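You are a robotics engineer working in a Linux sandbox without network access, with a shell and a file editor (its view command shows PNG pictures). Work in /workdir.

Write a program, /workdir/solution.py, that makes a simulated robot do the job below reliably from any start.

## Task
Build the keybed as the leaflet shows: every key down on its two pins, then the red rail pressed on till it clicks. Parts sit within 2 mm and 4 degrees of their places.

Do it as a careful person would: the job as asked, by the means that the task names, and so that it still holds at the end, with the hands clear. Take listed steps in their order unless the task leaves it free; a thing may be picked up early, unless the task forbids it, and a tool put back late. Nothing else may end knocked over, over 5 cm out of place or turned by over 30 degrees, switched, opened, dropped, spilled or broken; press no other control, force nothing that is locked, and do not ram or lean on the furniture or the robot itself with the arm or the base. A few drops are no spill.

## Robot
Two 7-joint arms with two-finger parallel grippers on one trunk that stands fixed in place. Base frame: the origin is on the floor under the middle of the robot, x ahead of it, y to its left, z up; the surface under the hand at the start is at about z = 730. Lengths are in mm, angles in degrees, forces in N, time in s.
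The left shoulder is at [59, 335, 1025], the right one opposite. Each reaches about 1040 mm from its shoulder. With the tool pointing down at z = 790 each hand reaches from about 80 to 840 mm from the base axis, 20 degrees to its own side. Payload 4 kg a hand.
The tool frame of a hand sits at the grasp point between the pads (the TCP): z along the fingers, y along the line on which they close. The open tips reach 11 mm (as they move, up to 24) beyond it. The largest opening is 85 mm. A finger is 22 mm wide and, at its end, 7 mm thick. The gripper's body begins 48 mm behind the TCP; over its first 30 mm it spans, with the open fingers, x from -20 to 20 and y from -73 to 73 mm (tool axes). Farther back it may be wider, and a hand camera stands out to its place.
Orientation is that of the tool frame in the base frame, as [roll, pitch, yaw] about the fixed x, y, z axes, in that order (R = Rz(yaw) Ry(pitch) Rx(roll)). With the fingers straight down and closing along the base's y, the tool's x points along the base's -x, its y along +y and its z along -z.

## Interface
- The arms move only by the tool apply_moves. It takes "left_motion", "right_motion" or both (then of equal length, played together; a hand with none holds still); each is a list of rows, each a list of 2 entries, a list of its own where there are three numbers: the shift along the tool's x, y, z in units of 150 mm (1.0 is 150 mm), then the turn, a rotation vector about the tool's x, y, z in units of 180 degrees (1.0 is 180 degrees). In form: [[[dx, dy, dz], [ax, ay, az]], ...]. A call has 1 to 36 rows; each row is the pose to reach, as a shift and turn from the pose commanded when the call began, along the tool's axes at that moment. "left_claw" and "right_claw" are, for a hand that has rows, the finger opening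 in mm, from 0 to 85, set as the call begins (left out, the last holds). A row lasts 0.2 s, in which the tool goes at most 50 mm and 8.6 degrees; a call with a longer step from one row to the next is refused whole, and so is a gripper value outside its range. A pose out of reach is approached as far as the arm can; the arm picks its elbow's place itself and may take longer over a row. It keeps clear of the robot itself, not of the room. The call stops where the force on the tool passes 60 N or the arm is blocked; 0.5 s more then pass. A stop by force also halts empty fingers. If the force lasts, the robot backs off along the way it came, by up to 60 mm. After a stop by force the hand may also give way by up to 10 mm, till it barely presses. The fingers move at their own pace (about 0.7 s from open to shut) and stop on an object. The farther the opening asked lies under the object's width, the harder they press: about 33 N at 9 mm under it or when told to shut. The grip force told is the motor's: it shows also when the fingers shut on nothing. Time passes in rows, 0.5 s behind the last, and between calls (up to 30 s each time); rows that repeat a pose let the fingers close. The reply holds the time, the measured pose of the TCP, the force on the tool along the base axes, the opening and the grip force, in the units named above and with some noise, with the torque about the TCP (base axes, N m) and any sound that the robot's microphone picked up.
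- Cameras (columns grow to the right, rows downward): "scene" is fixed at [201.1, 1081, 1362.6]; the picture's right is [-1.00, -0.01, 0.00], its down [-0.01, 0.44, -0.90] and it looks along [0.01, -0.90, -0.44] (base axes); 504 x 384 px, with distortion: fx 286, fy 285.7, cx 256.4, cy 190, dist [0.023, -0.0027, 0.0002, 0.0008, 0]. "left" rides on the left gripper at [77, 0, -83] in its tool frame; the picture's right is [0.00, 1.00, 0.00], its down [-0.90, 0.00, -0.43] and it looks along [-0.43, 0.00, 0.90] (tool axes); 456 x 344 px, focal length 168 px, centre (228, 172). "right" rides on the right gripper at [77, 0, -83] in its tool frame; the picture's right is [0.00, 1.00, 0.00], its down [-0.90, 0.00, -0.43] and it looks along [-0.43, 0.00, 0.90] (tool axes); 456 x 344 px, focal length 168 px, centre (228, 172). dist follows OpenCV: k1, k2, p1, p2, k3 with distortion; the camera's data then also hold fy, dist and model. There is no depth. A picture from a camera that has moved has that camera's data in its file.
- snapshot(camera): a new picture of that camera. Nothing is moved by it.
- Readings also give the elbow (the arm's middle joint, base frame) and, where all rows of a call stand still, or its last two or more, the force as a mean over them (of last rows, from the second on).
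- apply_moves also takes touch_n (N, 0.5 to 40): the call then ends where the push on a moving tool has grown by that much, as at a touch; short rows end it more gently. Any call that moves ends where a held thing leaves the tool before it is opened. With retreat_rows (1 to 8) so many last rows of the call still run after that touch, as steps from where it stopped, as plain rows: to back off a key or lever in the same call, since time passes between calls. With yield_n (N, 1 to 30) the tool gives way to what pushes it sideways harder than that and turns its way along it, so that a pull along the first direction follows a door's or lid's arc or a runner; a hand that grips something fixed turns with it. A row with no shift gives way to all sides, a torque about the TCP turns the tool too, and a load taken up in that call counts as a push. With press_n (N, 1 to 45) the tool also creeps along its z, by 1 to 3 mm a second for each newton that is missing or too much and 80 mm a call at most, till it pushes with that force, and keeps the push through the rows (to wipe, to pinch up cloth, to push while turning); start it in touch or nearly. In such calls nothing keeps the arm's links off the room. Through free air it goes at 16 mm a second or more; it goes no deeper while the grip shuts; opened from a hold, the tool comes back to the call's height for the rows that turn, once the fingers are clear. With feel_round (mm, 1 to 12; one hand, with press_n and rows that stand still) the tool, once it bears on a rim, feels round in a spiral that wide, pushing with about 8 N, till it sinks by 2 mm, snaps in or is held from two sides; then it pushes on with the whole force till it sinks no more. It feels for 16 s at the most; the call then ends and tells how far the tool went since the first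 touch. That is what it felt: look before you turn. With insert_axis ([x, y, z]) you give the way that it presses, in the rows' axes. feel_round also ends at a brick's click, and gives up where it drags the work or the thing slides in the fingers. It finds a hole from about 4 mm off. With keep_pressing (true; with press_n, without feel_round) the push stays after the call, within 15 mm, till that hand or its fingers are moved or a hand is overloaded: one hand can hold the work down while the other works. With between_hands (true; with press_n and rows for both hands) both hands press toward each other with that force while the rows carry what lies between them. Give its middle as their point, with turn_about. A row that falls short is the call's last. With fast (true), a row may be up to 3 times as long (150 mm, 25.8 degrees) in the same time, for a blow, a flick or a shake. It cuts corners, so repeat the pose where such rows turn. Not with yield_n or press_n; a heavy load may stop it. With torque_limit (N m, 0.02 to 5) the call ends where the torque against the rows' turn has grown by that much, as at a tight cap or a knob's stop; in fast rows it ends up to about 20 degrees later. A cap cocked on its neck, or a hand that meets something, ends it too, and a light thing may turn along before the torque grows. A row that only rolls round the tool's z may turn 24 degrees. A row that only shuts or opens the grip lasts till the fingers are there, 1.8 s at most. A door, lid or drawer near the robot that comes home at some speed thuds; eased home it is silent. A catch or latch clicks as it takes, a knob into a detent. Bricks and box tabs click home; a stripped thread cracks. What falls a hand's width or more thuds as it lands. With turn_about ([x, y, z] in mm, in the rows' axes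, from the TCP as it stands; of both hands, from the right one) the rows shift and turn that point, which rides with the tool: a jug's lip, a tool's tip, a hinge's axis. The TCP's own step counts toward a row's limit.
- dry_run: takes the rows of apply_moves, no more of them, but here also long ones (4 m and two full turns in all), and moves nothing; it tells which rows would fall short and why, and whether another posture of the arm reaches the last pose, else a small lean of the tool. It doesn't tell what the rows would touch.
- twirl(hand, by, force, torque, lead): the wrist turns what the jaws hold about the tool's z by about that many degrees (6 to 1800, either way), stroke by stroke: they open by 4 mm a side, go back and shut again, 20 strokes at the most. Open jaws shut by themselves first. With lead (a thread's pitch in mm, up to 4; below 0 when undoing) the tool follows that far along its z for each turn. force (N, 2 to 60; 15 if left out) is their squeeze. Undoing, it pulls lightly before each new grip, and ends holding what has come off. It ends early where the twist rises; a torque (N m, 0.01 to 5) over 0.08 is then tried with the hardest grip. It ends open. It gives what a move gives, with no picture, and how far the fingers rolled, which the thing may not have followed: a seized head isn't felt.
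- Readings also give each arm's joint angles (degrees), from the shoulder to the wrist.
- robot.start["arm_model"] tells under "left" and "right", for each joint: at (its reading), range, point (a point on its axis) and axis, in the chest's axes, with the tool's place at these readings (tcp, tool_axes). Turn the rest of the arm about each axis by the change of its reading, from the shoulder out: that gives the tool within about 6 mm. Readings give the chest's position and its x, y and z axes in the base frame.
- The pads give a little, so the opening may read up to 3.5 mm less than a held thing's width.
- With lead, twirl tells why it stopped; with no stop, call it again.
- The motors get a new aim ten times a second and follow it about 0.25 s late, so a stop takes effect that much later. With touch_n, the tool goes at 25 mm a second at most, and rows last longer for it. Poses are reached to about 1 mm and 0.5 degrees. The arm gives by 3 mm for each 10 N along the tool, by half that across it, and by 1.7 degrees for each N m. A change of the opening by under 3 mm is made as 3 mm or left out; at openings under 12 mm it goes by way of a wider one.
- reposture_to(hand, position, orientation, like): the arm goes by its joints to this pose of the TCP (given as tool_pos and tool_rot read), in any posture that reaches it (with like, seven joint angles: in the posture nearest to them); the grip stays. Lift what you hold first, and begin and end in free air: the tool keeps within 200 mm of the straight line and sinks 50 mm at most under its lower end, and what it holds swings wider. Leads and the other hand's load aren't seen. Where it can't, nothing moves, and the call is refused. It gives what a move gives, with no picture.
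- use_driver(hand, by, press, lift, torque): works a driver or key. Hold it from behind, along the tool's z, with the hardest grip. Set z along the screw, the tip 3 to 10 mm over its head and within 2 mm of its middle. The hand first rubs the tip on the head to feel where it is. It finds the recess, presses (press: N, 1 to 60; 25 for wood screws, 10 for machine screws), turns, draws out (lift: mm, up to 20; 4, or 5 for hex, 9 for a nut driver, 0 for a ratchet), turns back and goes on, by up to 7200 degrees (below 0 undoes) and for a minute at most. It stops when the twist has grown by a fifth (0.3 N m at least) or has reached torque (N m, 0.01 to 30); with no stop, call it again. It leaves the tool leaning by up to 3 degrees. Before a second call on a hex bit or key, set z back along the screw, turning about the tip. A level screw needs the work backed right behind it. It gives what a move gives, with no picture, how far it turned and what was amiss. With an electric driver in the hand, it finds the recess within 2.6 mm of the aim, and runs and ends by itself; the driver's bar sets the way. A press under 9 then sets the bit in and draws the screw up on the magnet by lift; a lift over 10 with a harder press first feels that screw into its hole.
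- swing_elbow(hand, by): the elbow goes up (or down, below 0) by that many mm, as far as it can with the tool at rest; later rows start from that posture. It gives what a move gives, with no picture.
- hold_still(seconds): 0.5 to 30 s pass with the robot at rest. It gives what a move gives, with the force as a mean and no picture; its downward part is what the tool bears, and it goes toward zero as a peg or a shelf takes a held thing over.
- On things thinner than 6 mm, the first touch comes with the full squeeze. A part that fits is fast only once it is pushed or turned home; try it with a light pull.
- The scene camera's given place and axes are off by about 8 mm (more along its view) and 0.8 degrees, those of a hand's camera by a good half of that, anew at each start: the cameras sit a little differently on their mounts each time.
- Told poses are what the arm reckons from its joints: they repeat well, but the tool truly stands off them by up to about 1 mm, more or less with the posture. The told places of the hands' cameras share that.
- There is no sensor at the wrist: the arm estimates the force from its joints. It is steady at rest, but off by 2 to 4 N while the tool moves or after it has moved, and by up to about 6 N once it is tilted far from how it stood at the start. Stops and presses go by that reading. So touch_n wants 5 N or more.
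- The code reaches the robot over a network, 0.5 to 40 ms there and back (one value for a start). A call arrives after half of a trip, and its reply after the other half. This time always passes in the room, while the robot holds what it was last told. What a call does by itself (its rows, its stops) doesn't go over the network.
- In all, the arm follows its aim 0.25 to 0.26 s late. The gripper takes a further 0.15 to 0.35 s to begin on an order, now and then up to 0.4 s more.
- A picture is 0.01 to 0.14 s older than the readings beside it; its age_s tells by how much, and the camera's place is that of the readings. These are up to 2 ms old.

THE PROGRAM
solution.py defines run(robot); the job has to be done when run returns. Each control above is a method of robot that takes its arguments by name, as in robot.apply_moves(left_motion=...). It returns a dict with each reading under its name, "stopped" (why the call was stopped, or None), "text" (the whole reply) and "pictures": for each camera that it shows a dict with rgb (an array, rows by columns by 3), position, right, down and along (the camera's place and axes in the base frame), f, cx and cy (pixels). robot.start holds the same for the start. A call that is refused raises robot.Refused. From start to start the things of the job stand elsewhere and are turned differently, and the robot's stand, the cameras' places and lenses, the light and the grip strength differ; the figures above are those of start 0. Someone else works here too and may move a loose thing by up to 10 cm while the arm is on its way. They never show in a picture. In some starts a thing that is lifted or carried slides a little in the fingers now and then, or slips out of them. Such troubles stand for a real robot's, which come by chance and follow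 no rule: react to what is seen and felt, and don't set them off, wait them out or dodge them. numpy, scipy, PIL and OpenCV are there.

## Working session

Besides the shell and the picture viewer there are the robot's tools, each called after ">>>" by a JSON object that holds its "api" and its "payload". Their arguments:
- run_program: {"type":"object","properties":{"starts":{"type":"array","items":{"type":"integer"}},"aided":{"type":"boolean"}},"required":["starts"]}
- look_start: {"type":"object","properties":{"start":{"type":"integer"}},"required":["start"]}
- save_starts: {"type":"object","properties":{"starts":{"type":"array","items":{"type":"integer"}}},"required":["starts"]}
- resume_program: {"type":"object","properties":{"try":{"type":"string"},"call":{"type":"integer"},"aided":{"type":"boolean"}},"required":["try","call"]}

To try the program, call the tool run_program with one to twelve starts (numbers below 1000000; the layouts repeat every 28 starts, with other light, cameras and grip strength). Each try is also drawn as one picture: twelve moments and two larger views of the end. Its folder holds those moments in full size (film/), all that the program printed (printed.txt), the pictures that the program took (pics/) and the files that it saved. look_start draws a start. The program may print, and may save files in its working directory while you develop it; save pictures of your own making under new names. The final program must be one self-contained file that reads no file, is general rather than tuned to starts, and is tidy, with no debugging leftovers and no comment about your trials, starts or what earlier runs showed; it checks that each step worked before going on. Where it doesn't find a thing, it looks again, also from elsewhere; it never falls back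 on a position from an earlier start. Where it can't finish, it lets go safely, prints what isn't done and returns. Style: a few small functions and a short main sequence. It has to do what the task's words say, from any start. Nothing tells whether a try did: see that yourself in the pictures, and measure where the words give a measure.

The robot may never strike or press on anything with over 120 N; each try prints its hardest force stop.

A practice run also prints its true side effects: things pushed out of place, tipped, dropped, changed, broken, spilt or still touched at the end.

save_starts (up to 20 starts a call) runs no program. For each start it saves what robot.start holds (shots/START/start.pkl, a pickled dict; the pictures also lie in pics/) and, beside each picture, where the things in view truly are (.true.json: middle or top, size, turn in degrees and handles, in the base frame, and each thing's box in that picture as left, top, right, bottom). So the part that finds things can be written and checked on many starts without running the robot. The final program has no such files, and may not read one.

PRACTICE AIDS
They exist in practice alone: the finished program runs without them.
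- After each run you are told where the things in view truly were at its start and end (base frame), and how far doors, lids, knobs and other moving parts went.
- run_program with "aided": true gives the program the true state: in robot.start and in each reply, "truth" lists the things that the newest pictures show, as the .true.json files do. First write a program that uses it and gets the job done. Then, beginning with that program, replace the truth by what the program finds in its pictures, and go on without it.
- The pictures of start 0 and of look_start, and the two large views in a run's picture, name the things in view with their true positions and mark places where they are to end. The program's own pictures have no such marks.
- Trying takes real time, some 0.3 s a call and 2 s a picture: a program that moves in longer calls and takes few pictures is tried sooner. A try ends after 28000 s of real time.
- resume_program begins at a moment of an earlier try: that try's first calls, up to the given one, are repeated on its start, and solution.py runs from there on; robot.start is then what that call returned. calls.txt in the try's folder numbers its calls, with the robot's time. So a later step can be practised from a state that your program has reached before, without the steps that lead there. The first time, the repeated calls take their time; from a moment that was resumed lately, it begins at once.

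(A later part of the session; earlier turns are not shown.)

>>> {"api": "run_program", "payload": {"starts": [435,437,438,443,445,447,421,423,426,427,431,446], "aided": false}}

```text
start 435: the program ran to its end; ended at 824 s after 385 calls; force stops 0; side effects: none; picture: runs/033_start435/film.png
truly, at the start (base frame, mm): keybed frame middle [693.0, -117.0, 747.0], turned 90.0 degrees; low c piano key middle [509.0, -60.0, 738.0], turned -91.0 degrees; black piano key middle [603.0, 193.0, 744.0], turned -68.0 degrees; d piano key middle [675.0, 139.0, 738.0], turned -91.0 degrees; black piano key middle [537.0, -316.0, 744.0], turned -86.0 degrees; e piano key middle [509.0, -160.0, 738.0], turned -87.0 degrees; f piano key middle [525.0, 6.0, 738.0], turned -83.0 degrees; black piano key middle [675.0, 251.0, 744.0], turned -78.0 degrees; g piano key middle [492.0, -236.0, 738.0], turned -87.0 degrees; black piano key middle [707.0, 59.0, 744.0], turned -108.0 degrees; a piano key middle [587.0, 302.0, 738.0], turned -92.0 degrees; black piano key middle [744.0, 181.0, 744.0], turned -82.0 degrees; b piano key middle [510.0, -102.0, 738.0], turned -89.0 degrees; high c piano key middle [490.0, 63.0, 738.0], turned -100.0 degrees; key rail middle [716.0, -350.0, 739.0], turned -52.0 degrees; brown mailer left inner wall middle [545.0, -400.0, 731.0], turned to -0.0 degrees (shut 90.0, open 0.0)
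truly, at the end (base frame, mm): keybed frame middle [692.0, -117.0, 747.0], turned 90.0 degrees; e piano key middle [689.0, -153.0, 751.0], turned 90.0 degrees; black piano key middle [665.0, -66.0, 757.0], turned 90.0 degrees; b piano key middle [689.0, -58.0, 751.0], turned 90.0 degrees; high c piano key middle [689.0, -35.0, 751.0], turned 90.0 degrees; key rail middle [628.0, -117.0, 763.0], turned 90.0 degrees; brown mailer left front ear middle [475.0, -474.0, 731.0], turned to -0.0 degrees (shut 90.0, open 0.0); brown mailer front wall middle [474.0, -565.0, 731.0], turned to 0.0 degrees (shut 90.0, open 0.0); claw arm middle [505.0, 401.0, 759.0], turned -75.0 degrees; model hip block middle [515.0, 540.0, 742.0], turned -78.0 degrees; brown mailer left outer wall middle [545.0, -461.0, 731.0], turned to -0.0 degrees (shut 90.0, open 0.0); brown mailer left wall top middle [545.0, -430.0, 731.0], turned to -0.0 degrees (shut 90.0, open 0.0); brown mailer right front ear middle [475.0, -656.0, 731.0], turned to -0.0 degrees (shut 90.0, open 0.0); brown mailer left inner wall middle [545.0, -400.0, 731.0], turned to -0.0 degrees (shut 90.0, open 0.0); brown mailer middle [545.0, -565.0, 731.0], turned -90.0 degrees; bent model leg middle [616.0, 385.0, 769.0], turned -70.0 degrees
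truly, parts that move: brown mailer left inner wall turns from 90 (shut) to 0 (open) degrees: -0 at the start, -0 to -0 on the way, -0 at the end; brown mailer left front ear turns from 90 (shut) to 0 (open) degrees: -0 at the start, -0 to -0 on the way, -0 at the end; brown mailer left lid wing turns from 90 (shut) to 0 (open) degrees: 0 at the start, 0 to 0 on the way, 0 at the end; brown mailer left back ear turns from 90 (shut) to 0 (open) degrees: 0 at the start, 0 to 0 on the way, 0 at the end; brown mailer left outer wall turns from 90 (shut) to 0 (open) degrees: -0 at the start, -0 to -0 on the way, -0 at the end; brown mailer left wall top turns from 90 (shut) to 0 (open) degrees: -0 at the start, -0 to -0 on the way, -0 at the end; brown mailer front wall turns from 90 (shut) to 0 (open) degrees: 0 at the start, 0 to 0 on the way, 0 at the end; brown mailer right front ear turns from 90 (shut) to 0 (open) degrees: -0 at the start, -0 to -0 on the way, -0 at the end

start 437: the program ran to its end; ended at 763 s after 368 calls; force stops 0; side effects: none; picture: runs/033_start437/film.png
truly, at the start (base frame, mm): keybed frame middle [635.0, -211.0, 747.0], turned -95.0 degrees; low c piano key middle [457.0, -134.0, 738.0], turned -78.0 degrees; black piano key middle [439.0, 193.0, 744.0], turned -8.0 degrees; d piano key middle [459.0, 0.0, 738.0], turned -89.0 degrees; black piano key middle [399.0, -456.0, 744.0], turned -155.0 degrees; e piano key middle [459.0, -260.0, 738.0], turned -87.0 degrees; f piano key middle [673.0, 3.0, 738.0], turned -151.0 degrees; black piano key middle [360.0, -107.0, 744.0], turned -173.0 degrees; g piano key middle [458.0, -355.0, 738.0], turned -109.0 degrees; black piano key middle [612.0,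 184.0, 744.0], turned 140.0 degrees; a piano key middle [501.0, 49.0, 738.0], turned -100.0 degrees; black piano key middle [513.0, 124.0, 744.0], turned -55.0 degrees; b piano key middle [442.0, -197.0, 738.0], turned -89.0 degrees; high c piano key middle [458.0, -48.0, 738.0], turned -82.0 degrees; key rail middle [668.0, -453.0, 739.0], turned 127.0 degrees; bent model leg middle [566.0, 285.0, 769.0], turned -70.0 degrees
truly, at the end (base frame, mm): keybed frame middle [634.0, -211.0, 747.0], turned -96.0 degrees; low c piano key middle [646.0, -130.0, 751.0], turned -96.0 degrees; d piano key middle [643.0, -154.0, 751.0], turned -96.0 degrees; e piano key middle [641.0, -177.0, 751.0], turned -95.0 degrees; f piano key middle [639.0, -200.0, 751.0], turned -96.0 degrees; g piano key middle [637.0, -223.0, 751.0], turned -96.0 degrees; a piano key middle [634.0, -247.0, 751.0], turned -96.0 degrees; high c piano key middle [630.0, -293.0, 751.0], turned -96.0 degrees; key rail middle [698.0, -218.0, 763.0], turned -96.0 degrees; model hip block middle [465.0, 440.0, 742.0], turned -78.0 degrees; brown mailer left front ear middle [425.0, -574.0, 731.0], turned to -0.0 degrees (shut 90.0, open 0.0); brown mailer left inner wall middle [495.0, -501.0, 731.0], turned to -0.0 degrees (shut 90.0, open 0.0); brown mailer left wall top middle [495.0, -531.0, 731.0], turned to -0.0 degrees (shut 90.0, open 0.0); brown mailer left outer wall middle [495.0, -561.0, 731.0], turned to -0.0 degrees (shut 90.0, open 0.0); brown mailer front wall middle [424.0, -665.0, 731.0], turned to 0.0 degrees (shut 90.0, open 0.0); brown mailer middle [495.0, -665.0, 731.0], turned -90.0 degrees
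truly, parts that move: brown mailer left inner wall turns from 90 (shut) to 0 (open) degrees: -0 at the start, -0 to -0 on the way, -0 at the end; brown mailer left lid wing turns from 90 (shut) to 0 (open) degrees: 0 at the start, 0 to 0 on the way, 0 at the end; brown mailer left wall top turns from 90 (shut) to 0 (open) degrees: -0 at the start, -0 to -0 on the way, -0 at the end; brown mailer front wall turns from 90 (shut) to 0 (open) degrees: 0 at the start, 0 to 0 on the way, 0 at the end; brown mailer left back ear turns from 90 (shut) to 0 (open) degrees: 0 at the start, 0 to 0 on the way, 0 at the end; brown mailer left front ear turns from 90 (shut) to 0 (open) degrees: -0 at the start, -0 to -0 on the way, -0 at the end; brown mailer left outer wall turns from 90 (shut) to 0 (open) degrees: -0 at the start, -0 to -0 on the way, -0 at the end
Trying again: the black key is not to be seen

start 438: the program ran to its end; ended at 817 s after 401 calls; force stops 0; side effects: none; picture: runs/033_start438/film.png
truly, at the start (base frame, mm): keybed frame middle [737.0, -13.0, 747.0], turned -80.0 degrees; low c piano key middle [514.0, -66.0, 738.0], turned -75.0 degrees; black piano key middle [549.0, 45.0, 744.0], turned 99.0 degrees; d piano key middle [514.0, 100.0, 738.0], turned -83.0 degrees; black piano key middle [489.0, -303.0, 744.0], turned 38.0 degrees; e piano key middle [534.0, -141.0, 738.0], turned -102.0 degrees; f piano key middle [531.0, -1.0, 738.0], turned -87.0 degrees; black piano key middle [537.0, 290.0, 744.0], turned 138.0 degrees; g piano key middle [500.0, -218.0, 738.0], turned -89.0 degrees; black piano key middle [683.0, 240.0, 744.0], turned 91.0 degrees; a piano key middle [495.0, 180.0, 738.0], turned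 -108.0 degrees; black piano key middle [604.0, 234.0, 744.0], turned -175.0 degrees; b piano key middle [775.0, -252.0, 738.0], turned 0.0 degrees; high c piano key middle [781.0, 245.0, 738.0], turned -23.0 degrees; key rail middle [634.0, -303.0, 739.0], turned 75.0 degrees; bent model leg middle [616.0, 385.0, 769.0], turned -70.0 degrees
truly, at the end (base frame, mm): keybed frame middle [712.0, -9.0, 747.0], turned -78.0 degrees; low c piano key middle [699.0, 72.0, 751.0], turned -78.0 degrees; black piano key middle [724.0, 68.0, 757.0], turned -78.0 degrees; d piano key middle [704.0, 49.0, 751.0], turned -78.0 degrees; black piano key middle [739.0, 0.0, 757.0], turned -78.0 degrees; e piano key middle [709.0, 26.0, 751.0], turned -78.0 degrees; f piano key middle [713.0, 3.0, 751.0], turned -78.0 degrees; black piano key middle [745.0, -27.0, 757.0], turned -78.0 degrees; g piano key middle [718.0, -20.0, 751.0], turned -78.0 degrees; black piano key middle [750.0, -53.0, 757.0], turned -77.0 degrees; a piano key middle [723.0, -44.0, 751.0], turned -78.0 degrees; black piano key middle [730.0, 40.0, 757.0], turned -78.0 degrees; b piano key middle [728.0, -66.0, 751.0], turned -78.0 degrees; high c piano key middle [732.0, -89.0, 751.0], turned -78.0 degrees; key rail middle [775.0, 4.0, 763.0], turned -78.0 degrees; brown mailer left front ear middle [475.0, -474.0, 731.0], turned to -0.0 degrees (shut 90.0, open 0.0)
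truly, parts that move: brown mailer left front ear turns from 90 (shut) to 0 (open) degrees: -0 at the start, -0 to -0 on the way, -0 at the end; brown mailer left inner wall turns from 90 (shut) to 0 (open) degrees: -0 at the start, -0 to -0 on the way, -0 at the end; brown mailer left outer wall turns from 90 (shut) to 0 (open) degrees: -0 at the start, -0 to -0 on the way, -0 at the end; brown mailer left lid wing turns from 90 (shut) to 0 (open) degrees: 0 at the start, 0 to 0 on the way, 0 at the end; brown mailer left back ear turns from 90 (shut) to 0 (open) degrees: 0 at the start, 0 to 0 on the way, 0 at the end; brown mailer front wall turns from 90 (shut) to 0 (open) degrees: 0 at the start, 0 to 0 on the way, 0 at the end; brown mailer right inner wall turns from 90 (shut) to 0 (open) degrees: -0 at the start, -0 to -0 on the way, -0 at the end; brown mailer lid turns from 90 (shut) to 0 (open) degrees: -0 at the start, -0 to -0 on the way, -0 at the end

start 443: the program ran to its end; ended at 991 s after 463 calls; force stops 0; side effects: none; picture: runs/033_start443/film.png
truly, at the start (base frame, mm): keybed frame middle [663.0, -81.0, 747.0], turned -85.0 degrees; low c piano key middle [449.0, -72.0, 738.0], turned -87.0 degrees; black piano key middle [663.0, 222.0, 744.0], turned 77.0 degrees; d piano key middle [449.0, 37.0, 738.0], turned -84.0 degrees; black piano key middle [429.0, -331.0, 744.0], turned -29.0 degrees; e piano key middle [458.0, -204.0, 738.0], turned -89.0 degrees; f piano key middle [668.0, -296.0, 738.0], turned 88.0 degrees; black piano key middle [543.0, 190.0, 744.0], turned 79.0 degrees; g piano key middle [532.0, -296.0, 738.0], turned 35.0 degrees; black piano key middle [643.0, 141.0, 744.0],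 turned -117.0 degrees; a piano key middle [446.0, 197.0, 738.0], turned -18.0 degrees; black piano key middle [706.0, 74.0, 744.0], turned 90.0 degrees; b piano key middle [484.0, -143.0, 738.0], turned -85.0 degrees; high c piano key middle [433.0, -26.0, 738.0], turned -86.0 degrees; key rail middle [583.0, -392.0, 739.0], turned 177.0 degrees; bent model leg middle [566.0, 335.0, 769.0], turned -70.0 degrees
truly, at the end (base frame, mm): keybed frame middle [663.0, -81.0, 747.0], turned -85.0 degrees; low c piano key middle [659.0, 1.0, 751.0], turned -85.0 degrees; d piano key middle [661.0, -22.0, 751.0], turned -85.0 degrees; e piano key middle [663.0, -46.0, 751.0], turned -85.0 degrees; f piano key middle [665.0, -69.0, 751.0], turned -85.0 degrees; black piano key middle [686.0, -34.0, 757.0], turned -85.0 degrees; g piano key middle [667.0, -92.0, 751.0], turned -85.0 degrees; black piano key middle [683.0, -6.0, 757.0], turned -85.0 degrees; a piano key middle [670.0, -115.0, 751.0], turned -84.0 degrees; b piano key middle [671.0, -139.0, 751.0], turned -84.0 degrees; high c piano key middle [674.0, -162.0, 751.0], turned -85.0 degrees; key rail middle [727.0, -75.0, 763.0], turned 95.0 degrees; brown mailer left front ear middle [425.0, -524.0, 731.0], turned to -0.0 degrees (shut 90.0, open 0.0); model hip block middle [465.0, 490.0, 742.0], turned -78.0 degrees; claw arm middle [455.0, 351.0, 759.0], turned -75.0 degrees; brown mailer front wall middle [424.0, -615.0, 731.0], turned to 0.0 degrees (shut 90.0, open 0.0)
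truly, parts that move: brown mailer left front ear turns from 90 (shut) to 0 (open) degrees: -0 at the start, -0 to -0 on the way, -0 at the end; brown mailer left inner wall turns from 90 (shut) to 0 (open) degrees: -0 at the start, -0 to -0 on the way, -0 at the end; brown mailer left lid wing turns from 90 (shut) to 0 (open) degrees: 0 at the start, 0 to 0 on the way, 0 at the end; brown mailer left back ear turns from 90 (shut) to 0 (open) degrees: 0 at the start, 0 to 0 on the way, 0 at the end; brown mailer left wall top turns from 90 (shut) to 0 (open) degrees: -0 at the start, -0 to -0 on the way, -0 at the end; brown mailer tuck flap turns from 90 (shut) to 0 (open) degrees: -0 at the start, -0 to -0 on the way, -0 at the end; brown mailer left outer wall turns from 90 (shut) to 0 (open) degrees: -0 at the start, -0 to -0 on the way, -0 at the end; brown mailer back wall turns from 90 (shut) to 0 (open) degrees: -0 at the start, -0 to -0 on the way, -0 at the end
Trying again: the C3 key is not where it was
Trying again: the frame is not where it was

start 445: the program ran to its end; ended at 701 s after 333 calls; force stops 0; side effects: none; picture: runs/033_start445/film.png
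truly, at the start (base frame, mm): keybed frame middle [623.0, -81.0, 747.0], turned -89.0 degrees; low c piano key middle [444.0, -153.0, 738.0], turned -88.0 degrees; black piano key middle [575.0, 262.0, 744.0], turned 88.0 degrees; d piano key middle [451.0, 43.0, 738.0], turned -85.0 degrees; black piano key middle [394.0, -406.0, 744.0], turned 172.0 degrees; e piano key middle [459.0, -196.0, 738.0], turned -87.0 degrees; f piano key middle [440.0, -69.0, 738.0], turned -85.0 degrees; black piano key middle [633.0, 116.0, 744.0], turned 8.0 degrees; g piano key middle [519.0, -264.0, 738.0], turned -106.0 degrees; black piano key middle [427.0, 192.0, 744.0], turned -87.0 degrees; a piano key middle [461.0, 123.0, 738.0], turned -88.0 degrees; black piano key middle [714.0, 149.0, 744.0], turned -53.0 degrees; b piano key middle [489.0, -380.0, 738.0], turned -69.0 degrees; high c piano key middle [448.0, -1.0, 738.0], turned -88.0 degrees; key rail middle [688.0, -358.0, 739.0], turned 60.0 degrees; brown mailer left inner wall middle [495.0, -450.0, 731.0], turned to -0.0 degrees (shut 90.0, open 0.0)
truly, at the end (base frame, mm): keybed frame middle [623.0, -81.0, 747.0], turned -89.0 degrees; low c piano key middle [625.0, 1.0, 751.0], turned -89.0 degrees; black piano key middle [650.0, -36.0, 757.0], turned -89.0 degrees; d piano key middle [625.0, -23.0, 751.0], turned -89.0 degrees; e piano key middle [626.0, -46.0, 751.0], turned -89.0 degrees; f piano key middle [626.0, -70.0, 751.0], turned -90.0 degrees; black piano key middle [651.0, -131.0, 757.0], turned -89.0 degrees; g piano key middle [626.0, -93.0, 751.0], turned -89.0 degrees; black piano key middle [650.0, -8.0, 757.0], turned -89.0 degrees; a piano key middle [627.0, -117.0, 751.0],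 turned -89.0 degrees; black piano key middle [650.0, -78.0, 757.0], turned -89.0 degrees; b piano key middle [627.0, -140.0, 751.0], turned -89.0 degrees; high c piano key middle [626.0, -164.0, 751.0], turned -89.0 degrees; key rail middle [687.0, -81.0, 763.0], turned 91.0 degrees; brown mailer left front ear middle [425.0, -524.0, 731.0], turned to -0.0 degrees (shut 90.0, open 0.0); model hip block middle [465.0, 490.0, 742.0], turned -78.0 degrees
truly, parts that move: brown mailer left inner wall turns from 90 (shut) to 0 (open) degrees: -0 at the start, -0 to -0 on the way, -0 at the end; brown mailer left front ear turns from 90 (shut) to 0 (open) degrees: -0 at the start, -0 to -0 on the way, -0 at the end; brown mailer left lid wing turns from 90 (shut) to 0 (open) degrees: 0 at the start, 0 to 0 on the way, 0 at the end

start 447: the program ran to its end; ended at 841 s after 412 calls; force stops 0; side effects: none; picture: runs/033_start447/film.png
truly, at the start (base frame, mm): keybed frame middle [764.0, -244.0, 747.0], turned -174.0 degrees; low c piano key middle [809.0, -18.0, 738.0], turned 169.0 degrees; black piano key middle [681.0, 10.0, 744.0], turned 5.0 degrees; d piano key middle [541.0, 5.0, 738.0], turned -88.0 degrees; black piano key middle [556.0, -269.0, 744.0], turned -94.0 degrees; e piano key middle [727.0, -466.0, 738.0], turned -82.0 degrees; f piano key middle [609.0, -120.0, 738.0], turned -94.0 degrees; black piano key middle [670.0, 102.0, 744.0], turned 59.0 degrees; g piano key middle [555.0, -313.0, 738.0], turned -93.0 degrees; black piano key middle [671.0, 199.0, 744.0], turned 24.0 degrees; a piano key middle [547.0, 94.0, 738.0], turned -71.0 degrees; black piano key middle [788.0, 162.0, 744.0], turned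 44.0 degrees; b piano key middle [560.0, -216.0, 738.0], turned -95.0 degrees; high c piano key middle [547.0, -53.0, 738.0], turned -93.0 degrees; key rail middle [719.0, -385.0, 739.0], turned -2.0 degrees; claw arm middle [555.0, 301.0, 759.0], turned -75.0 degrees
truly, at the end (base frame, mm): keybed frame middle [655.0, -244.0, 747.0], turned -173.0 degrees; low c piano key middle [737.0, -238.0, 751.0], turned -173.0 degrees; black piano key middle [703.0, -266.0, 757.0], turned -173.0 degrees; d piano key middle [714.0, -240.0, 751.0], turned -174.0 degrees; black piano key middle [730.0, -263.0, 757.0], turned -173.0 degrees; e piano key middle [690.0, -242.0, 751.0], turned -173.0 degrees; f piano key middle [667.0, -246.0, 751.0], turned -173.0 degrees; black piano key middle [661.0, -271.0, 757.0], turned -174.0 degrees; g piano key middle [643.0, -248.0, 751.0], turned -173.0 degrees; black piano key middle [635.0, -274.0, 757.0], turned -173.0 degrees; a piano key middle [620.0, -251.0, 751.0], turned -174.0 degrees; black piano key middle [608.0, -276.0, 757.0], turned -174.0 degrees; b piano key middle [597.0, -254.0, 751.0], turned -174.0 degrees; high c piano key middle [573.0, -256.0, 751.0], turned -173.0 degrees; key rail middle [662.0, -307.0, 763.0], turned 7.0 degrees; brown mailer left front ear middle [525.0, -574.0, 731.0], turned to -0.0 degrees (shut 90.0, open 0.0)
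truly, parts that move: brown mailer left front ear turns from 90 (shut) to 0 (open) degrees: -0 at the start, -0 to -0 on the way, -0 at the end; brown mailer left inner wall turns from 90 (shut) to 0 (open) degrees: -0 at the start, -0 to -0 on the way, -0 at the end; brown mailer front wall turns from 90 (shut) to 0 (open) degrees: 0 at the start, 0 to 0 on the way, 0 at the end; brown mailer left lid wing turns from 90 (shut) to 0 (open) degrees: 0 at the start, 0 to 0 on the way, 0 at the end; brown mailer left back ear turns from 90 (shut) to 0 (open) degrees: 0 at the start, 0 to 0 on the way, 0 at the end; brown mailer left wall top turns from 90 (shut) to 0 (open) degrees: -0 at the start, -0 to -0 on the way, -0 at the end; brown mailer tuck flap turns from 90 (shut) to 0 (open) degrees: -0 at the start, -0 to -0 on the way, -0 at the end

start 421: the program ran to its end; ended at 915 s after 450 calls; force stops 0; side effects: none; picture: runs/033_start421/film.png
truly, at the start (base frame, mm): keybed frame middle [639.0, -180.0, 747.0], turned -90.0 degrees; low c piano key middle [358.0, 6.0, 738.0], turned 174.0 degrees; black piano key middle [448.0, 153.0, 744.0], turned 75.0 degrees; d piano key middle [459.0, -50.0, 738.0], turned -89.0 degrees; black piano key middle [537.0, -503.0, 744.0], turned 83.0 degrees; e piano key middle [459.0, -310.0, 738.0], turned -87.0 degrees; f piano key middle [703.0, -8.0, 738.0], turned 89.0 degrees; black piano key middle [646.0, 130.0, 744.0], turned 61.0 degrees; g piano key middle [459.0, -362.0, 738.0], turned -93.0 degrees; black piano key middle [355.0, -229.0, 744.0], turned -178.0 degrees; a piano key middle [459.0, 2.0, 738.0], turned -92.0 degrees; black piano key middle [734.0, 56.0,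 744.0], turned -52.0 degrees; b piano key middle [459.0, -258.0, 738.0], turned -93.0 degrees; high c piano key middle [441.0, -175.0, 738.0], turned -113.0 degrees; key rail middle [643.0, -445.0, 739.0], turned -84.0 degrees; brown mailer left inner wall middle [495.0, -550.0, 731.0], turned to -0.0 degrees (shut 90.0, open 0.0)
truly, at the end (base frame, mm): keybed frame middle [639.0, -180.0, 747.0], turned -90.0 degrees; low c piano key middle [642.0, -97.0, 751.0], turned -89.0 degrees; black piano key middle [667.0, -107.0, 757.0], turned -89.0 degrees; d piano key middle [642.0, -121.0, 751.0], turned -90.0 degrees; black piano key middle [667.0, -135.0, 757.0], turned -90.0 degrees; e piano key middle [643.0, -145.0, 751.0], turned -90.0 degrees; f piano key middle [642.0, -168.0, 751.0], turned -90.0 degrees; black piano key middle [667.0, -230.0, 757.0], turned -90.0 degrees; g piano key middle [642.0, -191.0, 751.0], turned -89.0 degrees; black piano key middle [667.0, -176.0, 757.0], turned -90.0 degrees; a piano key middle [643.0, -215.0, 751.0], turned -90.0 degrees; black piano key middle [667.0, -203.0, 757.0], turned -90.0 degrees; b piano key middle [643.0, -238.0, 751.0], turned -90.0 degrees; high c piano key middle [643.0, -261.0, 751.0], turned -90.0 degrees; key rail middle [703.0, -180.0, 763.0], turned 90.0 degrees; model hip block middle [465.0, 390.0, 742.0], turned -78.0 degrees
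truly, parts that move: brown mailer left inner wall turns from 90 (shut) to 0 (open) degrees: -0 at the start, -0 to -0 on the way, -0 at the end; brown mailer left wall top turns from 90 (shut) to 0 (open) degrees: -0 at the start, -0 to -0 on the way, -0 at the end; brown mailer left lid wing turns from 90 (shut) to 0 (open) degrees: 0 at the start, 0 to 0 on the way, 0 at the end
Trying again: the right arm did not arrive: stopped in row 5 (right hand): the held thing left the tool; the commanded pose is now the measured one
Trying again: the B key is not in the fingers

start 423: the program ran to its end; ended at 867 s after 414 calls; force stops 0; side effects: none; picture: runs/033_start423/film.png
truly, at the start (base frame, mm): keybed frame middle [691.0, -23.0, 747.0], turned -90.0 degrees; low c piano key middle [494.0, -41.0, 738.0], turned -75.0 degrees; black piano key middle [464.0, 199.0, 744.0], turned -99.0 degrees; d piano key middle [482.0, 100.0, 738.0], turned -89.0 degrees; black piano key middle [795.0, -190.0, 744.0], turned -99.0 degrees; e piano key middle [494.0, -202.0, 738.0], turned -90.0 degrees; f piano key middle [513.0, 146.0, 738.0], turned 89.0 degrees; black piano key middle [783.0, 196.0, 744.0], turned -46.0 degrees; g piano key middle [486.0, -328.0, 738.0], turned 151.0 degrees; black piano key middle [462.0, 283.0, 744.0], turned 48.0 degrees; a piano key middle [585.0, 284.0, 738.0], turned -103.0 degrees; black piano key middle [685.0, 178.0, 744.0], turned -92.0 degrees; b piano key middle [501.0, -141.0, 738.0], turned -95.0 degrees; high c piano key middle [493.0, 45.0, 738.0], turned -92.0 degrees; key rail middle [700.0, -336.0, 739.0], turned 126.0 degrees; claw arm middle [505.0, 401.0, 759.0], turned -75.0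 degrees
truly, at the end (base frame, mm): keybed frame middle [676.0, -26.0, 747.0], turned -93.0 degrees; low c piano key middle [683.0, 56.0, 751.0], turned -93.0 degrees; black piano key middle [704.0, -25.0, 757.0], turned -93.0 degrees; d piano key middle [682.0, 32.0, 751.0], turned -93.0 degrees; black piano key middle [706.0, 17.0, 757.0], turned -92.0 degrees; e piano key middle [681.0, 8.0, 751.0], turned -93.0 degrees; f piano key middle [680.0, -14.0, 751.0], turned -93.0 degrees; black piano key middle [703.0, -51.0, 757.0], turned -93.0 degrees; g piano key middle [679.0, -39.0, 751.0], turned -93.0 degrees; black piano key middle [707.0, 44.0, 757.0], turned -93.0 degrees; a piano key middle [678.0, -62.0, 751.0], turned -93.0 degrees; black piano key middle [702.0, -78.0, 757.0], turned -93.0 degrees; b piano key middle [677.0, -85.0, 751.0], turned -93.0 degrees; high c piano key middle [675.0, -109.0, 751.0], turned -93.0 degrees; key rail middle [740.0, -30.0, 763.0], turned -93.0 degrees; brown mailer left front ear middle [475.0, -474.0, 731.0], turned to -0.0 degrees (shut 90.0, open 0.0)
truly, parts that move: brown mailer left front ear turns from 90 (shut) to 0 (open) degrees: -0 at the start, -0 to -0 on the way, -0 at the end; brown mailer left inner wall turns from 90 (shut) to 0 (open) degrees: -0 at the start, -0 to -0 on the way, -0 at the end; brown mailer left lid wing turns from 90 (shut) to 0 (open) degrees: 0 at the start, 0 to 0 on the way, 0 at the end; brown mailer left back ear turns from 90 (shut) to 0 (open) degrees: 0 at the start, 0 to 0 on the way, 0 at the end
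Trying again: the black key is not in the fingers

start 426: the program ran to its end; ended at 744 s after 358 calls; force stops 0; side effects: none; picture: runs/033_start426/film.png
truly, at the start (base frame, mm): keybed frame middle [663.0, -163.0, 747.0], turned -85.0 degrees; low c piano key middle [486.0, -102.0, 738.0], turned -95.0 degrees; black piano key middle [440.0, 156.0, 744.0], turned 59.0 degrees; d piano key middle [447.0, 75.0, 738.0], turned -91.0 degrees; black piano key middle [480.0, -355.0, 744.0], turned 87.0 degrees; e piano key middle [469.0, -277.0, 738.0], turned -113.0 degrees; f piano key middle [467.0, -48.0, 738.0], turned -91.0 degrees; black piano key middle [695.0, 148.0, 744.0], turned 73.0 degrees; g piano key middle [627.0, -403.0, 738.0], turned -76.0 degrees; black piano key middle [736.0, 231.0, 744.0], turned 147.0 degrees; a piano key middle [525.0, 259.0, 738.0], turned 84.0 degrees; black piano key middle [637.0, 74.0, 744.0], turned -80.0 degrees; b piano key middle [472.0, -199.0, 738.0], turned -84.0 degrees; high c piano key middle [460.0, -5.0, 738.0], turned -89.0 degrees; key rail middle [699.0, -336.0, 739.0], turned -4.0 degrees; bent model leg middle [566.0, 335.0, 769.0], turned -70.0 degrees
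truly, at the end (base frame, mm): keybed frame middle [663.0, -163.0, 747.0], turned -85.0 degrees; e piano key middle [664.0, -128.0, 751.0], turned -85.0 degrees; f piano key middle [665.0, -150.0, 751.0], turned -85.0 degrees; black piano key middle [695.0, -211.0, 757.0], turned -86.0 degrees; g piano key middle [667.0, -174.0, 751.0], turned -85.0 degrees; a piano key middle [669.0, -197.0, 751.0], turned -86.0 degrees; b piano key middle [671.0, -221.0, 751.0], turned -85.0 degrees; high c piano key middle [673.0, -244.0, 751.0], turned -85.0 degrees; brown mailer left front ear middle [425.0, -524.0, 731.0], turned to -0.0 degrees (shut 90.0, open 0.0); model hip block middle [465.0, 490.0, 742.0], turned -78.0 degrees; claw arm middle [455.0, 351.0, 759.0], turned -75.0 degrees; brown mailer front wall middle [424.0, -615.0, 731.0], turned to 0.0 degrees (shut 90.0, open 0.0); brown mailer left wall top middle [495.0, -481.0, 731.0], turned to -0.0 degrees (shut 90.0, open 0.0); brown mailer left inner wall middle [495.0, -451.0, 731.0], turned to -0.0 degrees (shut 90.0, open 0.0); brown mailer left outer wall middle [495.0, -511.0, 731.0], turned to -0.0 degrees (shut 90.0, open 0.0); brown mailer middle [495.0, -615.0, 731.0], turned -90.0 degrees
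truly, parts that move: brown mailer left front ear turns from 90 (shut) to 0 (open) degrees: -0 at the start, -0 to -0 on the way, -0 at the end; brown mailer left inner wall turns from 90 (shut) to 0 (open) degrees: -0 at the start, -0 to -0 on the way, -0 at the end; brown mailer left lid wing turns from 90 (shut) to 0 (open) degrees: 0 at the start, 0 to 0 on the way, 0 at the end; brown mailer front wall turns from 90 (shut) to 0 (open) degrees: 0 at the start, 0 to 0 on the way, 0 at the end; brown mailer left wall top turns from 90 (shut) to 0 (open) degrees: -0 at the start, -0 to -0 on the way, -0 at the end; brown mailer left outer wall turns from 90 (shut) to 0 (open) degrees: -0 at the start, -0 to -0 on the way, -0 at the end

start 427: the program ran to its end; ended at 1199 s after 554 calls; force stops 0; side effects: none; picture: runs/033_start427/film.png
truly, at the start (base frame, mm): keybed frame middle [687.0, -48.0, 747.0], turned -83.0 degrees; low c piano key middle [499.0, -58.0, 738.0], turned 88.0 degrees; black piano key middle [446.0, 279.0, 744.0], turned 23.0 degrees; d piano key middle [588.0, 125.0, 738.0], turned -101.0 degrees; black piano key middle [467.0, -306.0, 744.0], turned 113.0 degrees; e piano key middle [639.0, -292.0, 738.0], turned 107.0 degrees; f piano key middle [511.0, -156.0, 738.0], turned 90.0 degrees; black piano key middle [780.0, 145.0, 744.0], turned -160.0 degrees; g piano key middle [589.0, -214.0, 738.0], turned 77.0 degrees; black piano key middle [456.0, 164.0, 744.0], turned 97.0 degrees; a piano key middle [546.0, 249.0, 738.0], turned 168.0 degrees; black piano key middle [700.0, 239.0, 744.0], turned -98.0 degrees; b piano key middle [510.0, -114.0, 738.0], turned -91.0 degrees; high c piano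 key middle [741.0, 292.0, 738.0], turned 95.0 degrees; key rail middle [762.0, -349.0, 739.0], turned 104.0 degrees; brown mailer left inner wall middle [545.0, -400.0, 731.0], turned to -0.0 degrees (shut 90.0, open 0.0)
truly, at the end (base frame, mm): keybed frame middle [687.0, -48.0, 747.0], turned -83.0 degrees; low c piano key middle [680.0, 33.0, 751.0], turned -83.0 degrees; black piano key middle [705.0, 28.0, 757.0], turned -83.0 degrees; d piano key middle [683.0, 10.0, 751.0], turned -83.0 degrees; black piano key middle [709.0, -1.0, 757.0], turned -83.0 degrees; e piano key middle [686.0, -13.0, 751.0], turned -83.0 degrees; f piano key middle [689.0, -36.0, 751.0], turned -83.0 degrees; black piano key middle [717.0, -69.0, 757.0], turned -83.0 degrees; g piano key middle [691.0, -59.0, 751.0], turned -83.0 degrees; black piano key middle [714.0, -42.0, 757.0], turned -83.0 degrees; a piano key middle [694.0, -83.0, 751.0], turned -83.0 degrees; black piano key middle [720.0, -95.0, 757.0], turned -83.0 degrees; b piano key middle [698.0, -106.0, 751.0], turned -83.0 degrees; high c piano key middle [700.0, -129.0, 751.0], turned -83.0 degrees; key rail middle [751.0, -41.0, 763.0], turned -83.0 degrees; brown mailer left front ear middle [475.0, -474.0, 731.0], turned to -0.0 degrees (shut 90.0, open 0.0)
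truly, parts that move: brown mailer left inner wall turns from 90 (shut) to 0 (open) degrees: -0 at the start, -0 to -0 on the way, -0 at the end; brown mailer left front ear turns from 90 (shut) to 0 (open) degrees: -0 at the start, -0 to -0 on the way, -0 at the end; brown mailer left lid wing turns from 90 (shut) to 0 (open) degrees: 0 at the start, 0 to 0 on the way, 0 at the end; brown mailer left back ear turns from 90 (shut) to 0 (open) degrees: 0 at the start, 0 to 0 on the way, 0 at the end; brown mailer tuck flap turns from 90 (shut) to 0 (open) degrees: -0 at the start, -0 to -0 on the way, -0 at the end; brown mailer left wall top turns from 90 (shut) to 0 (open) degrees: -0 at the start, -0 to -0 on the way, -0 at the end; brown mailer front wall turns from 90 (shut) to 0 (open) degrees: 0 at the start, 0 to 0 on the way, 0 at the end; brown mailer left outer wall turns from 90 (shut) to 0 (open) degrees: -0 at the start, -0 to -0 on the way, -0 at the end
Trying again: the right arm did not arrive: stopped in row 9 (right hand): the held thing left the tool; the commanded pose is now the measured one
Trying again: the left arm did not arrive: stopped in row 13 (left hand): the held thing left the tool; the commanded pose is now the measured one

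start 431: the program ran to its end; ended at 1639 s after 775 calls; force stops 0; side effects: none; picture: runs/033_start431/film.png
truly, at the start (base frame, mm): keybed frame middle [711.0, -4.0, 747.0], turned -93.0 degrees; low c piano key middle [490.0, -47.0, 738.0], turned -91.0 degrees; black piano key middle [720.0, 170.0, 744.0], turned -57.0 degrees; d piano key middle [641.0, 237.0, 738.0], turned 11.0 degrees; black piano key middle [658.0, -184.0, 744.0], turned -50.0 degrees; e piano key middle [486.0, -169.0, 738.0], turned -89.0 degrees; f piano key middle [486.0, -273.0, 738.0], turned -84.0 degrees; black piano key middle [515.0, 312.0, 744.0], turned -12.0 degrees; g piano key middle [509.0, -212.0, 738.0], turned -93.0 degrees; black piano key middle [505.0, 236.0, 744.0], turned 87.0 degrees; a piano key middle [487.0, 177.0, 738.0], turned -71.0 degrees; black piano key middle [858.0, 252.0, 744.0], turned -78.0 degrees; b piano key middle [539.0, -102.0, 738.0], turned -103.0 degrees; high c piano key middle [507.0, 65.0, 738.0], turned 69.0 degrees; key rail middle [677.0, -310.0, 739.0], turned 153.0 degrees; brown mailer left inner wall middle [545.0, -401.0, 731.0], turned to -0.0 degrees (shut 90.0, open 0.0)
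truly, at the end (base frame, mm): keybed frame middle [684.0, 9.0, 747.0], turned -100.0 degrees; low c piano key middle [689.0, 20.0, 751.0], turned -100.0 degrees; black piano key middle [720.0, 170.0, 744.0], turned -57.0 degrees; d piano key middle [697.0, 66.0, 751.0], turned -100.0 degrees; black piano key middle [658.0, -184.0, 744.0], turned -50.0 degrees; e piano key middle [693.0, 43.0, 751.0], turned -100.0 degrees; f piano key middle [701.0, 89.0, 751.0], turned -100.0 degrees; black piano key middle [515.0, 312.0, 744.0], turned -12.0 degrees; g piano key middle [685.0, -3.0, 751.0], turned -100.0 degrees; black piano key middle [505.0, 236.0, 744.0], turned 87.0 degrees; a piano key middle [681.0, -26.0, 751.0], turned -100.0 degrees; black piano key middle [858.0, 252.0, 744.0], turned -78.0 degrees; b piano key middle [678.0, -49.0, 751.0], turned -100.0 degrees; high c piano key middle [674.0, -73.0, 751.0], turned -100.0 degrees; key rail middle [677.0, -310.0, 739.0], turned 153.0 degrees; brown mailer left front ear middle [475.0, -474.0, 731.0], turned to -0.0 degrees (shut 90.0, open 0.0)
truly, parts that move: brown mailer left inner wall turns from 90 (shut) to 0 (open) degrees: -0 at the start, -0 to -0 on the way, -0 at the end; brown mailer left front ear turns from 90 (shut) to 0 (open) degrees: -0 at the start, -0 to -0 on the way, -0 at the end; brown mailer left back ear turns from 90 (shut) to 0 (open) degrees: 0 at the start, 0 to 0 on the way, 0 at the end; brown mailer left lid wing turns from 90 (shut) to 0 (open) degrees: 0 at the start, 0 to 0 on the way, 0 at the end; brown mailer left wall top turns from 90 (shut) to 0 (open) degrees: -0 at the start, -0 to -0 on the way, -0 at the end
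Trying again: the fingers came down on something at the frame
Trying again: the fingers came down on something at the frame
Trying again: the C4 key is not in the fingers
Trying again: the C4 key is not in the fingers
Trying again: the C4 key is not to be seen
Trying again: the C4 key is not in the fingers
Trying again: the C4 key is not to be seen
Trying again: the C4 key is not to be seen
Trying again: the C4 key is not in the fingers
Trying again: the C4 key is not to be seen
Trying again: the C4 key is not to be seen
Trying again: the C4 key is not in the fingers
Not done: C4 key, black key, black key, black key, black key, black key, rail

start 446: the program ran to its end; ended at 692 s after 337 calls; force stops 0; side effects: none; picture: runs/033_start446/film.png
truly, at the start (base frame, mm): keybed frame middle [680.0, -62.0, 747.0], turned -92.0 degrees; low c piano key middle [436.0, -105.0, 738.0], turned -83.0 degrees; black piano key middle [633.0, 149.0, 744.0], turned -171.0 degrees; d piano key middle [495.0, 59.0, 738.0], turned -93.0 degrees; black piano key middle [542.0, -243.0, 744.0], turned 44.0 degrees; e piano key middle [716.0, -254.0, 738.0], turned 89.0 degrees; f piano key middle [475.0, -52.0, 738.0], turned -90.0 degrees; black piano key middle [637.0, 81.0, 744.0], turned -88.0 degrees; g piano key middle [407.0, -338.0, 738.0], turned 177.0 degrees; black piano key middle [709.0, 169.0, 744.0], turned -24.0 degrees; a piano key middle [463.0, 132.0, 738.0], turned -89.0 degrees; black piano key middle [422.0, 230.0, 744.0], turned -116.0 degrees; b piano key middle [463.0, -171.0, 738.0], turned -98.0 degrees; high c piano key middle [433.0, 5.0, 738.0], turned -94.0 degrees; key rail middle [589.0, -359.0, 739.0], turned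 -28.0 degrees; bent model leg middle [566.0, 335.0, 769.0], turned -70.0 degrees
truly, at the end (base frame, mm): keybed frame middle [680.0, -63.0, 747.0], turned -92.0 degrees; low c piano key middle [686.0, 19.0, 751.0], turned -92.0 degrees; black piano key middle [707.0, -87.0, 757.0], turned -92.0 degrees; d piano key middle [685.0, -4.0, 751.0], turned -92.0 degrees; black piano key middle [709.0, -19.0, 757.0], turned -92.0 degrees; e piano key middle [684.0, -28.0, 751.0], turned -92.0 degrees; f piano key middle [683.0, -51.0, 751.0], turned -92.0 degrees; black piano key middle [710.0, 9.0, 757.0], turned -92.0 degrees; g piano key middle [683.0, -75.0, 751.0], turned -92.0 degrees; black piano key middle [706.0, -114.0, 757.0], turned -92.0 degrees; a piano key middle [682.0, -98.0, 751.0], turned -92.0 degrees; black piano key middle [707.0, -60.0, 757.0], turned -92.0 degrees; b piano key middle [681.0, -121.0, 751.0], turned -92.0 degrees; high c piano key middle [680.0, -145.0, 751.0], turned -92.0 degrees; key rail middle [743.0, -65.0, 763.0], turned -92.0 degrees; brown mailer left front ear middle [425.0, -524.0, 731.0], turned to -0.0 degrees (shut 90.0, open 0.0)
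truly, parts that move: brown mailer left front ear turns from 90 (shut) to 0 (open) degrees: -0 at the start, -0 to -0 on the way, -0 at the end; brown mailer left inner wall turns from 90 (shut) to 0 (open) degrees: -0 at the start, -0 to -0 on the way, -0 at the end; brown mailer left lid wing turns from 90 (shut) to 0 (open) degrees: 0 at the start, 0 to 0 on the way, 0 at the end; brown mailer left wall top turns from 90 (shut) to 0 (open) degrees: -0 at the start, -0 to -0 on the way, -0 at the end; brown mailer front wall turns from 90 (shut) to 0 (open) degrees: 0 at the start, 0 to 0 on the way, 0 at the end; brown mailer left outer wall turns from 90 (shut) to 0 (open) degrees: -0 at the start, -0 to -0 on the way, -0 at the end
```

View /workdir/runs/033_start431/film.png

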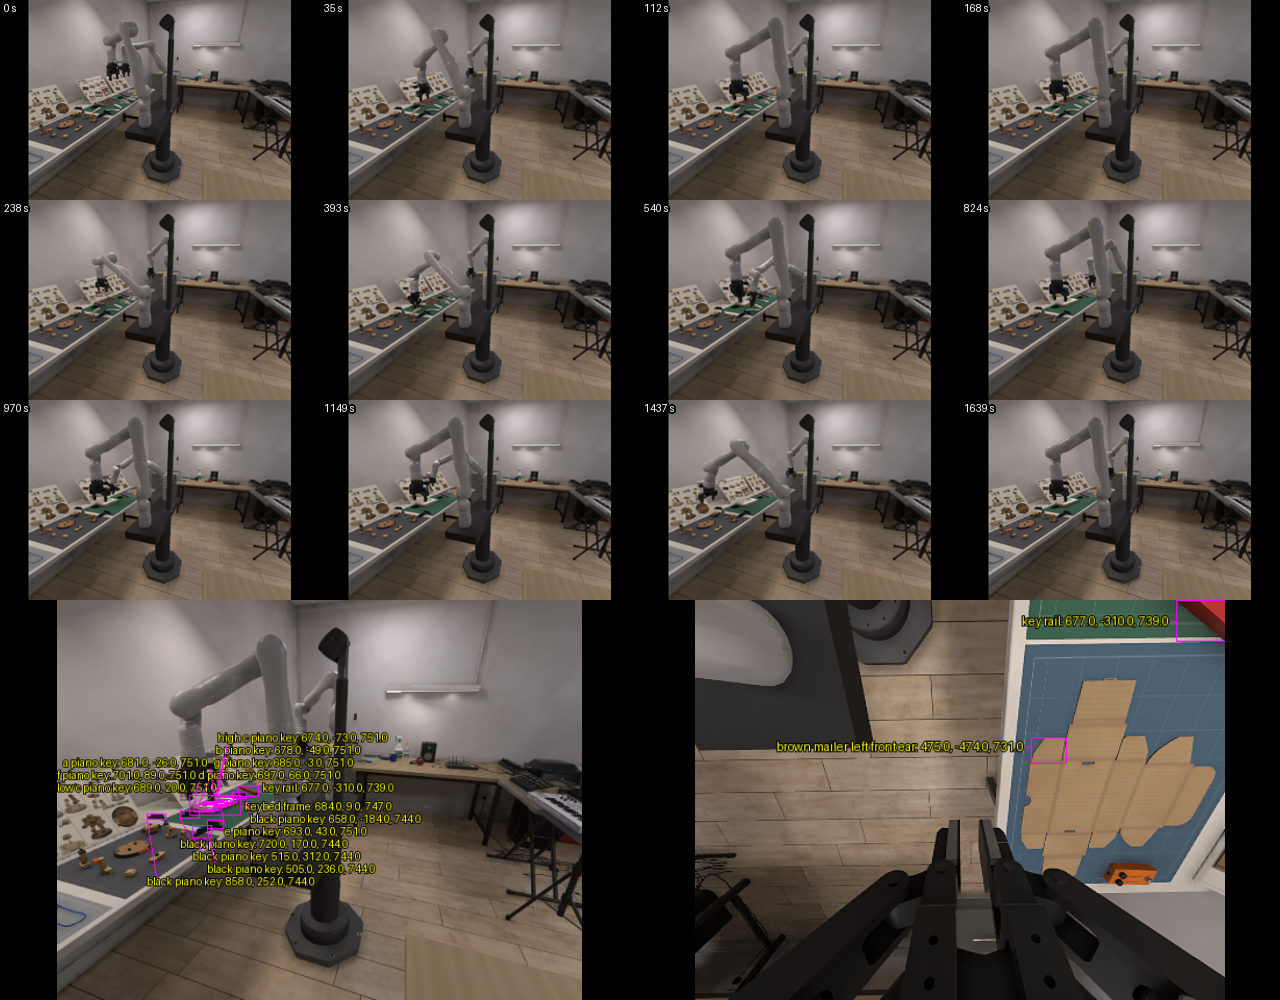

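```bash
cd /workdir; ls runs/033_start431; ls runs/033_start431/pics | wc -l; ls runs/033_start431/pics | head -8; cut -c1-170 runs/033_start431/calls.txt | sed -n 1,175p | grep -v snapshot | tail -130
```

```text
calls.txt
film
film.png
pics
printed.txt
solution.py
526
000_left.json
000_left.png
000_right.json
000_right.png
000_scene.json
000_scene.png
011_left.json
011_left.png
1 3.0 s reposture_to
2 6.0 s reposture_to
3 7.3 s apply_moves
4 8.1 s reposture_to
5 9.4 s apply_moves
6 10.2 s reposture_to
7 11.1 s apply_moves
8 14.6 s apply_moves
10 17.2 s apply_moves
12 19.1 s apply_moves
14 22.5 s apply_moves
16 25.6 s apply_moves
18 29.5 s apply_moves
20 32.3 s apply_moves
22 35.2 s apply_moves
24 39.2 s apply_moves
26 42.1 s apply_moves
28 43.1 s apply_moves
29 46.4 s apply_moves
30 47.9 s reposture_to
31 51.3 s apply_moves
33 53.8 s apply_moves
35 55.8 s apply_moves
37 59.1 s apply_moves
39 62.1 s apply_moves
41 66.0 s apply_moves
43 68.6 s apply_moves
45 71.4 s apply_moves
47 75.3 s apply_moves
49 78.3 s apply_moves
51 111.6 s apply_moves
52 113.2 s reposture_to
53 114.7 s apply_moves
54 119.2 s apply_moves
56 120.8 s apply_moves
57 121.9 s apply_moves
58 123.9 s apply_moves
59 125.3 s apply_moves
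60 130.0 s apply_moves
61 130.7 s reposture_to
62 132.8 s apply_moves
63 136.3 s apply_moves
65 139.0 s apply_moves
67 141.2 s apply_moves
69 144.5 s apply_moves
71 147.1 s apply_moves
73 151.0 s apply_moves
75 153.8 s apply_moves
77 156.8 s apply_moves
79 160.3 s apply_moves
81 163.3 s apply_moves
83 164.2 s apply_moves
84 167.8 s apply_moves
85 169.3 s reposture_to
86 172.7 s apply_moves
88 175.6 s apply_moves
90 177.6 s apply_moves
92 181.1 s apply_moves
94 183.9 s apply_moves
96 187.8 s apply_moves
98 190.6 s apply_moves
100 193.3 s apply_moves
102 197.1 s apply_moves
104 199.8 s apply_moves
106 210.2 s apply_moves
107 214.3 s apply_moves
109 216.0 s apply_moves
110 217.0 s apply_moves
111 219.0 s apply_moves
112 220.3 s apply_moves
113 225.0 s apply_moves
114 226.1 s reposture_to
115 227.0 s apply_moves
116 230.3 s apply_moves
118 232.9 s apply_moves
120 234.8 s apply_moves
122 238.4 s apply_moves
124 241.3 s apply_moves
126 245.3 s apply_moves
128 248.0 s apply_moves
130 250.8 s apply_moves
132 254.7 s apply_moves
134 257.7 s apply_moves
136 259.5 s apply_moves
137 262.8 s apply_moves
138 264.4 s reposture_to
139 267.7 s apply_moves
141 270.4 s apply_moves
143 272.4 s apply_moves
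145 275.7 s apply_moves
147 278.5 s apply_moves
149 282.5 s apply_moves
151 285.3 s apply_moves
153 288.2 s apply_moves
155 291.8 s apply_moves
157 294.6 s apply_moves
159 315.1 s apply_moves
160 319.3 s apply_moves
162 320.9 s apply_moves
163 321.8 s apply_moves
164 323.9 s apply_moves
165 325.2 s apply_moves
166 329.6 s apply_moves
167 331.1 s apply_moves
168 332.9 s apply_moves
169 334.4 s apply_moves
170 335.7 s apply_moves
171 337.0 s apply_moves
173 342.0 s apply_moves
174 342.9 s reposture_to
175 344.2 s apply_moves
```

```bash
cd /workdir && cat mk283.py | head -30; cat runs/033_start431/pics/011_left.json; ls runs/033_start431/pics | grep png | head -70 | tr '\n' ' '
```

```text
from dbg import *
exp=sys.argv[1]
L=getlog('027_start283');st=[l['after'] for l in L if 'after' in l][0]
S=dict(mounts={k:v.tolist() for k,v in st['mounts'].items()},mat=st['mat'].tolist(),wall=float(st['wall']),frame=pose(672,-43,730,-3.6).tolist(),nb=len(FRAME.boxes)+39,side='right',name='rail',grip=[12.0,0,34.4,0,30,0],aim=[0,0,0,-274,30,0])
src=open('mkres.py').read();tail=src[src.index("tail=f'''"):]
exec(tail)
{"position": [506.0, 374.9, 996.6], "right": [-0.1791, 0.9838, 0.0026], "down": [0.9562, 0.1734, 0.2359], "along": [0.2316, 0.0447, -0.9718], "f": 168.4, "cx": 228.0, "cy": 172.0, "age_s": 0.017}000_left.png 000_right.png 000_scene.png 011_left.png 014_left.png 016_left.png 019_left.png 021_left.png 024_left.png 026_left.png 029_left.png 031_left.png 034_left.png 040_right.png 043_right.png 045_right.png 048_right.png 050_right.png 053_right.png 055_right.png 058_right.png 060_right.png 063_right.png 070_left.png 080_left.png 083_left.png 085_left.png 087_left.png 090_left.png 092_left.png 094_left.png 097_left.png 099_left.png 101_left.png 107_right.png 109_right.png 112_right.png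 114_right.png 116_right.png 119_right.png 121_right.png 123_right.png 125_right.png 128_right.png 132_right.png 142_left.png 144_left.png 146_left.png 149_left.png 151_left.png 153_left.png 155_left.png 157_left.png 160_left.png 162_left.png 167_right.png 170_right.png 172_right.png 174_right.png 176_right.png 178_right.png 181_right.png 183_right.png 185_right.png 187_right.png 191_right.png 203_right.png 210_left.png 217_left.png 230_left.png 
```

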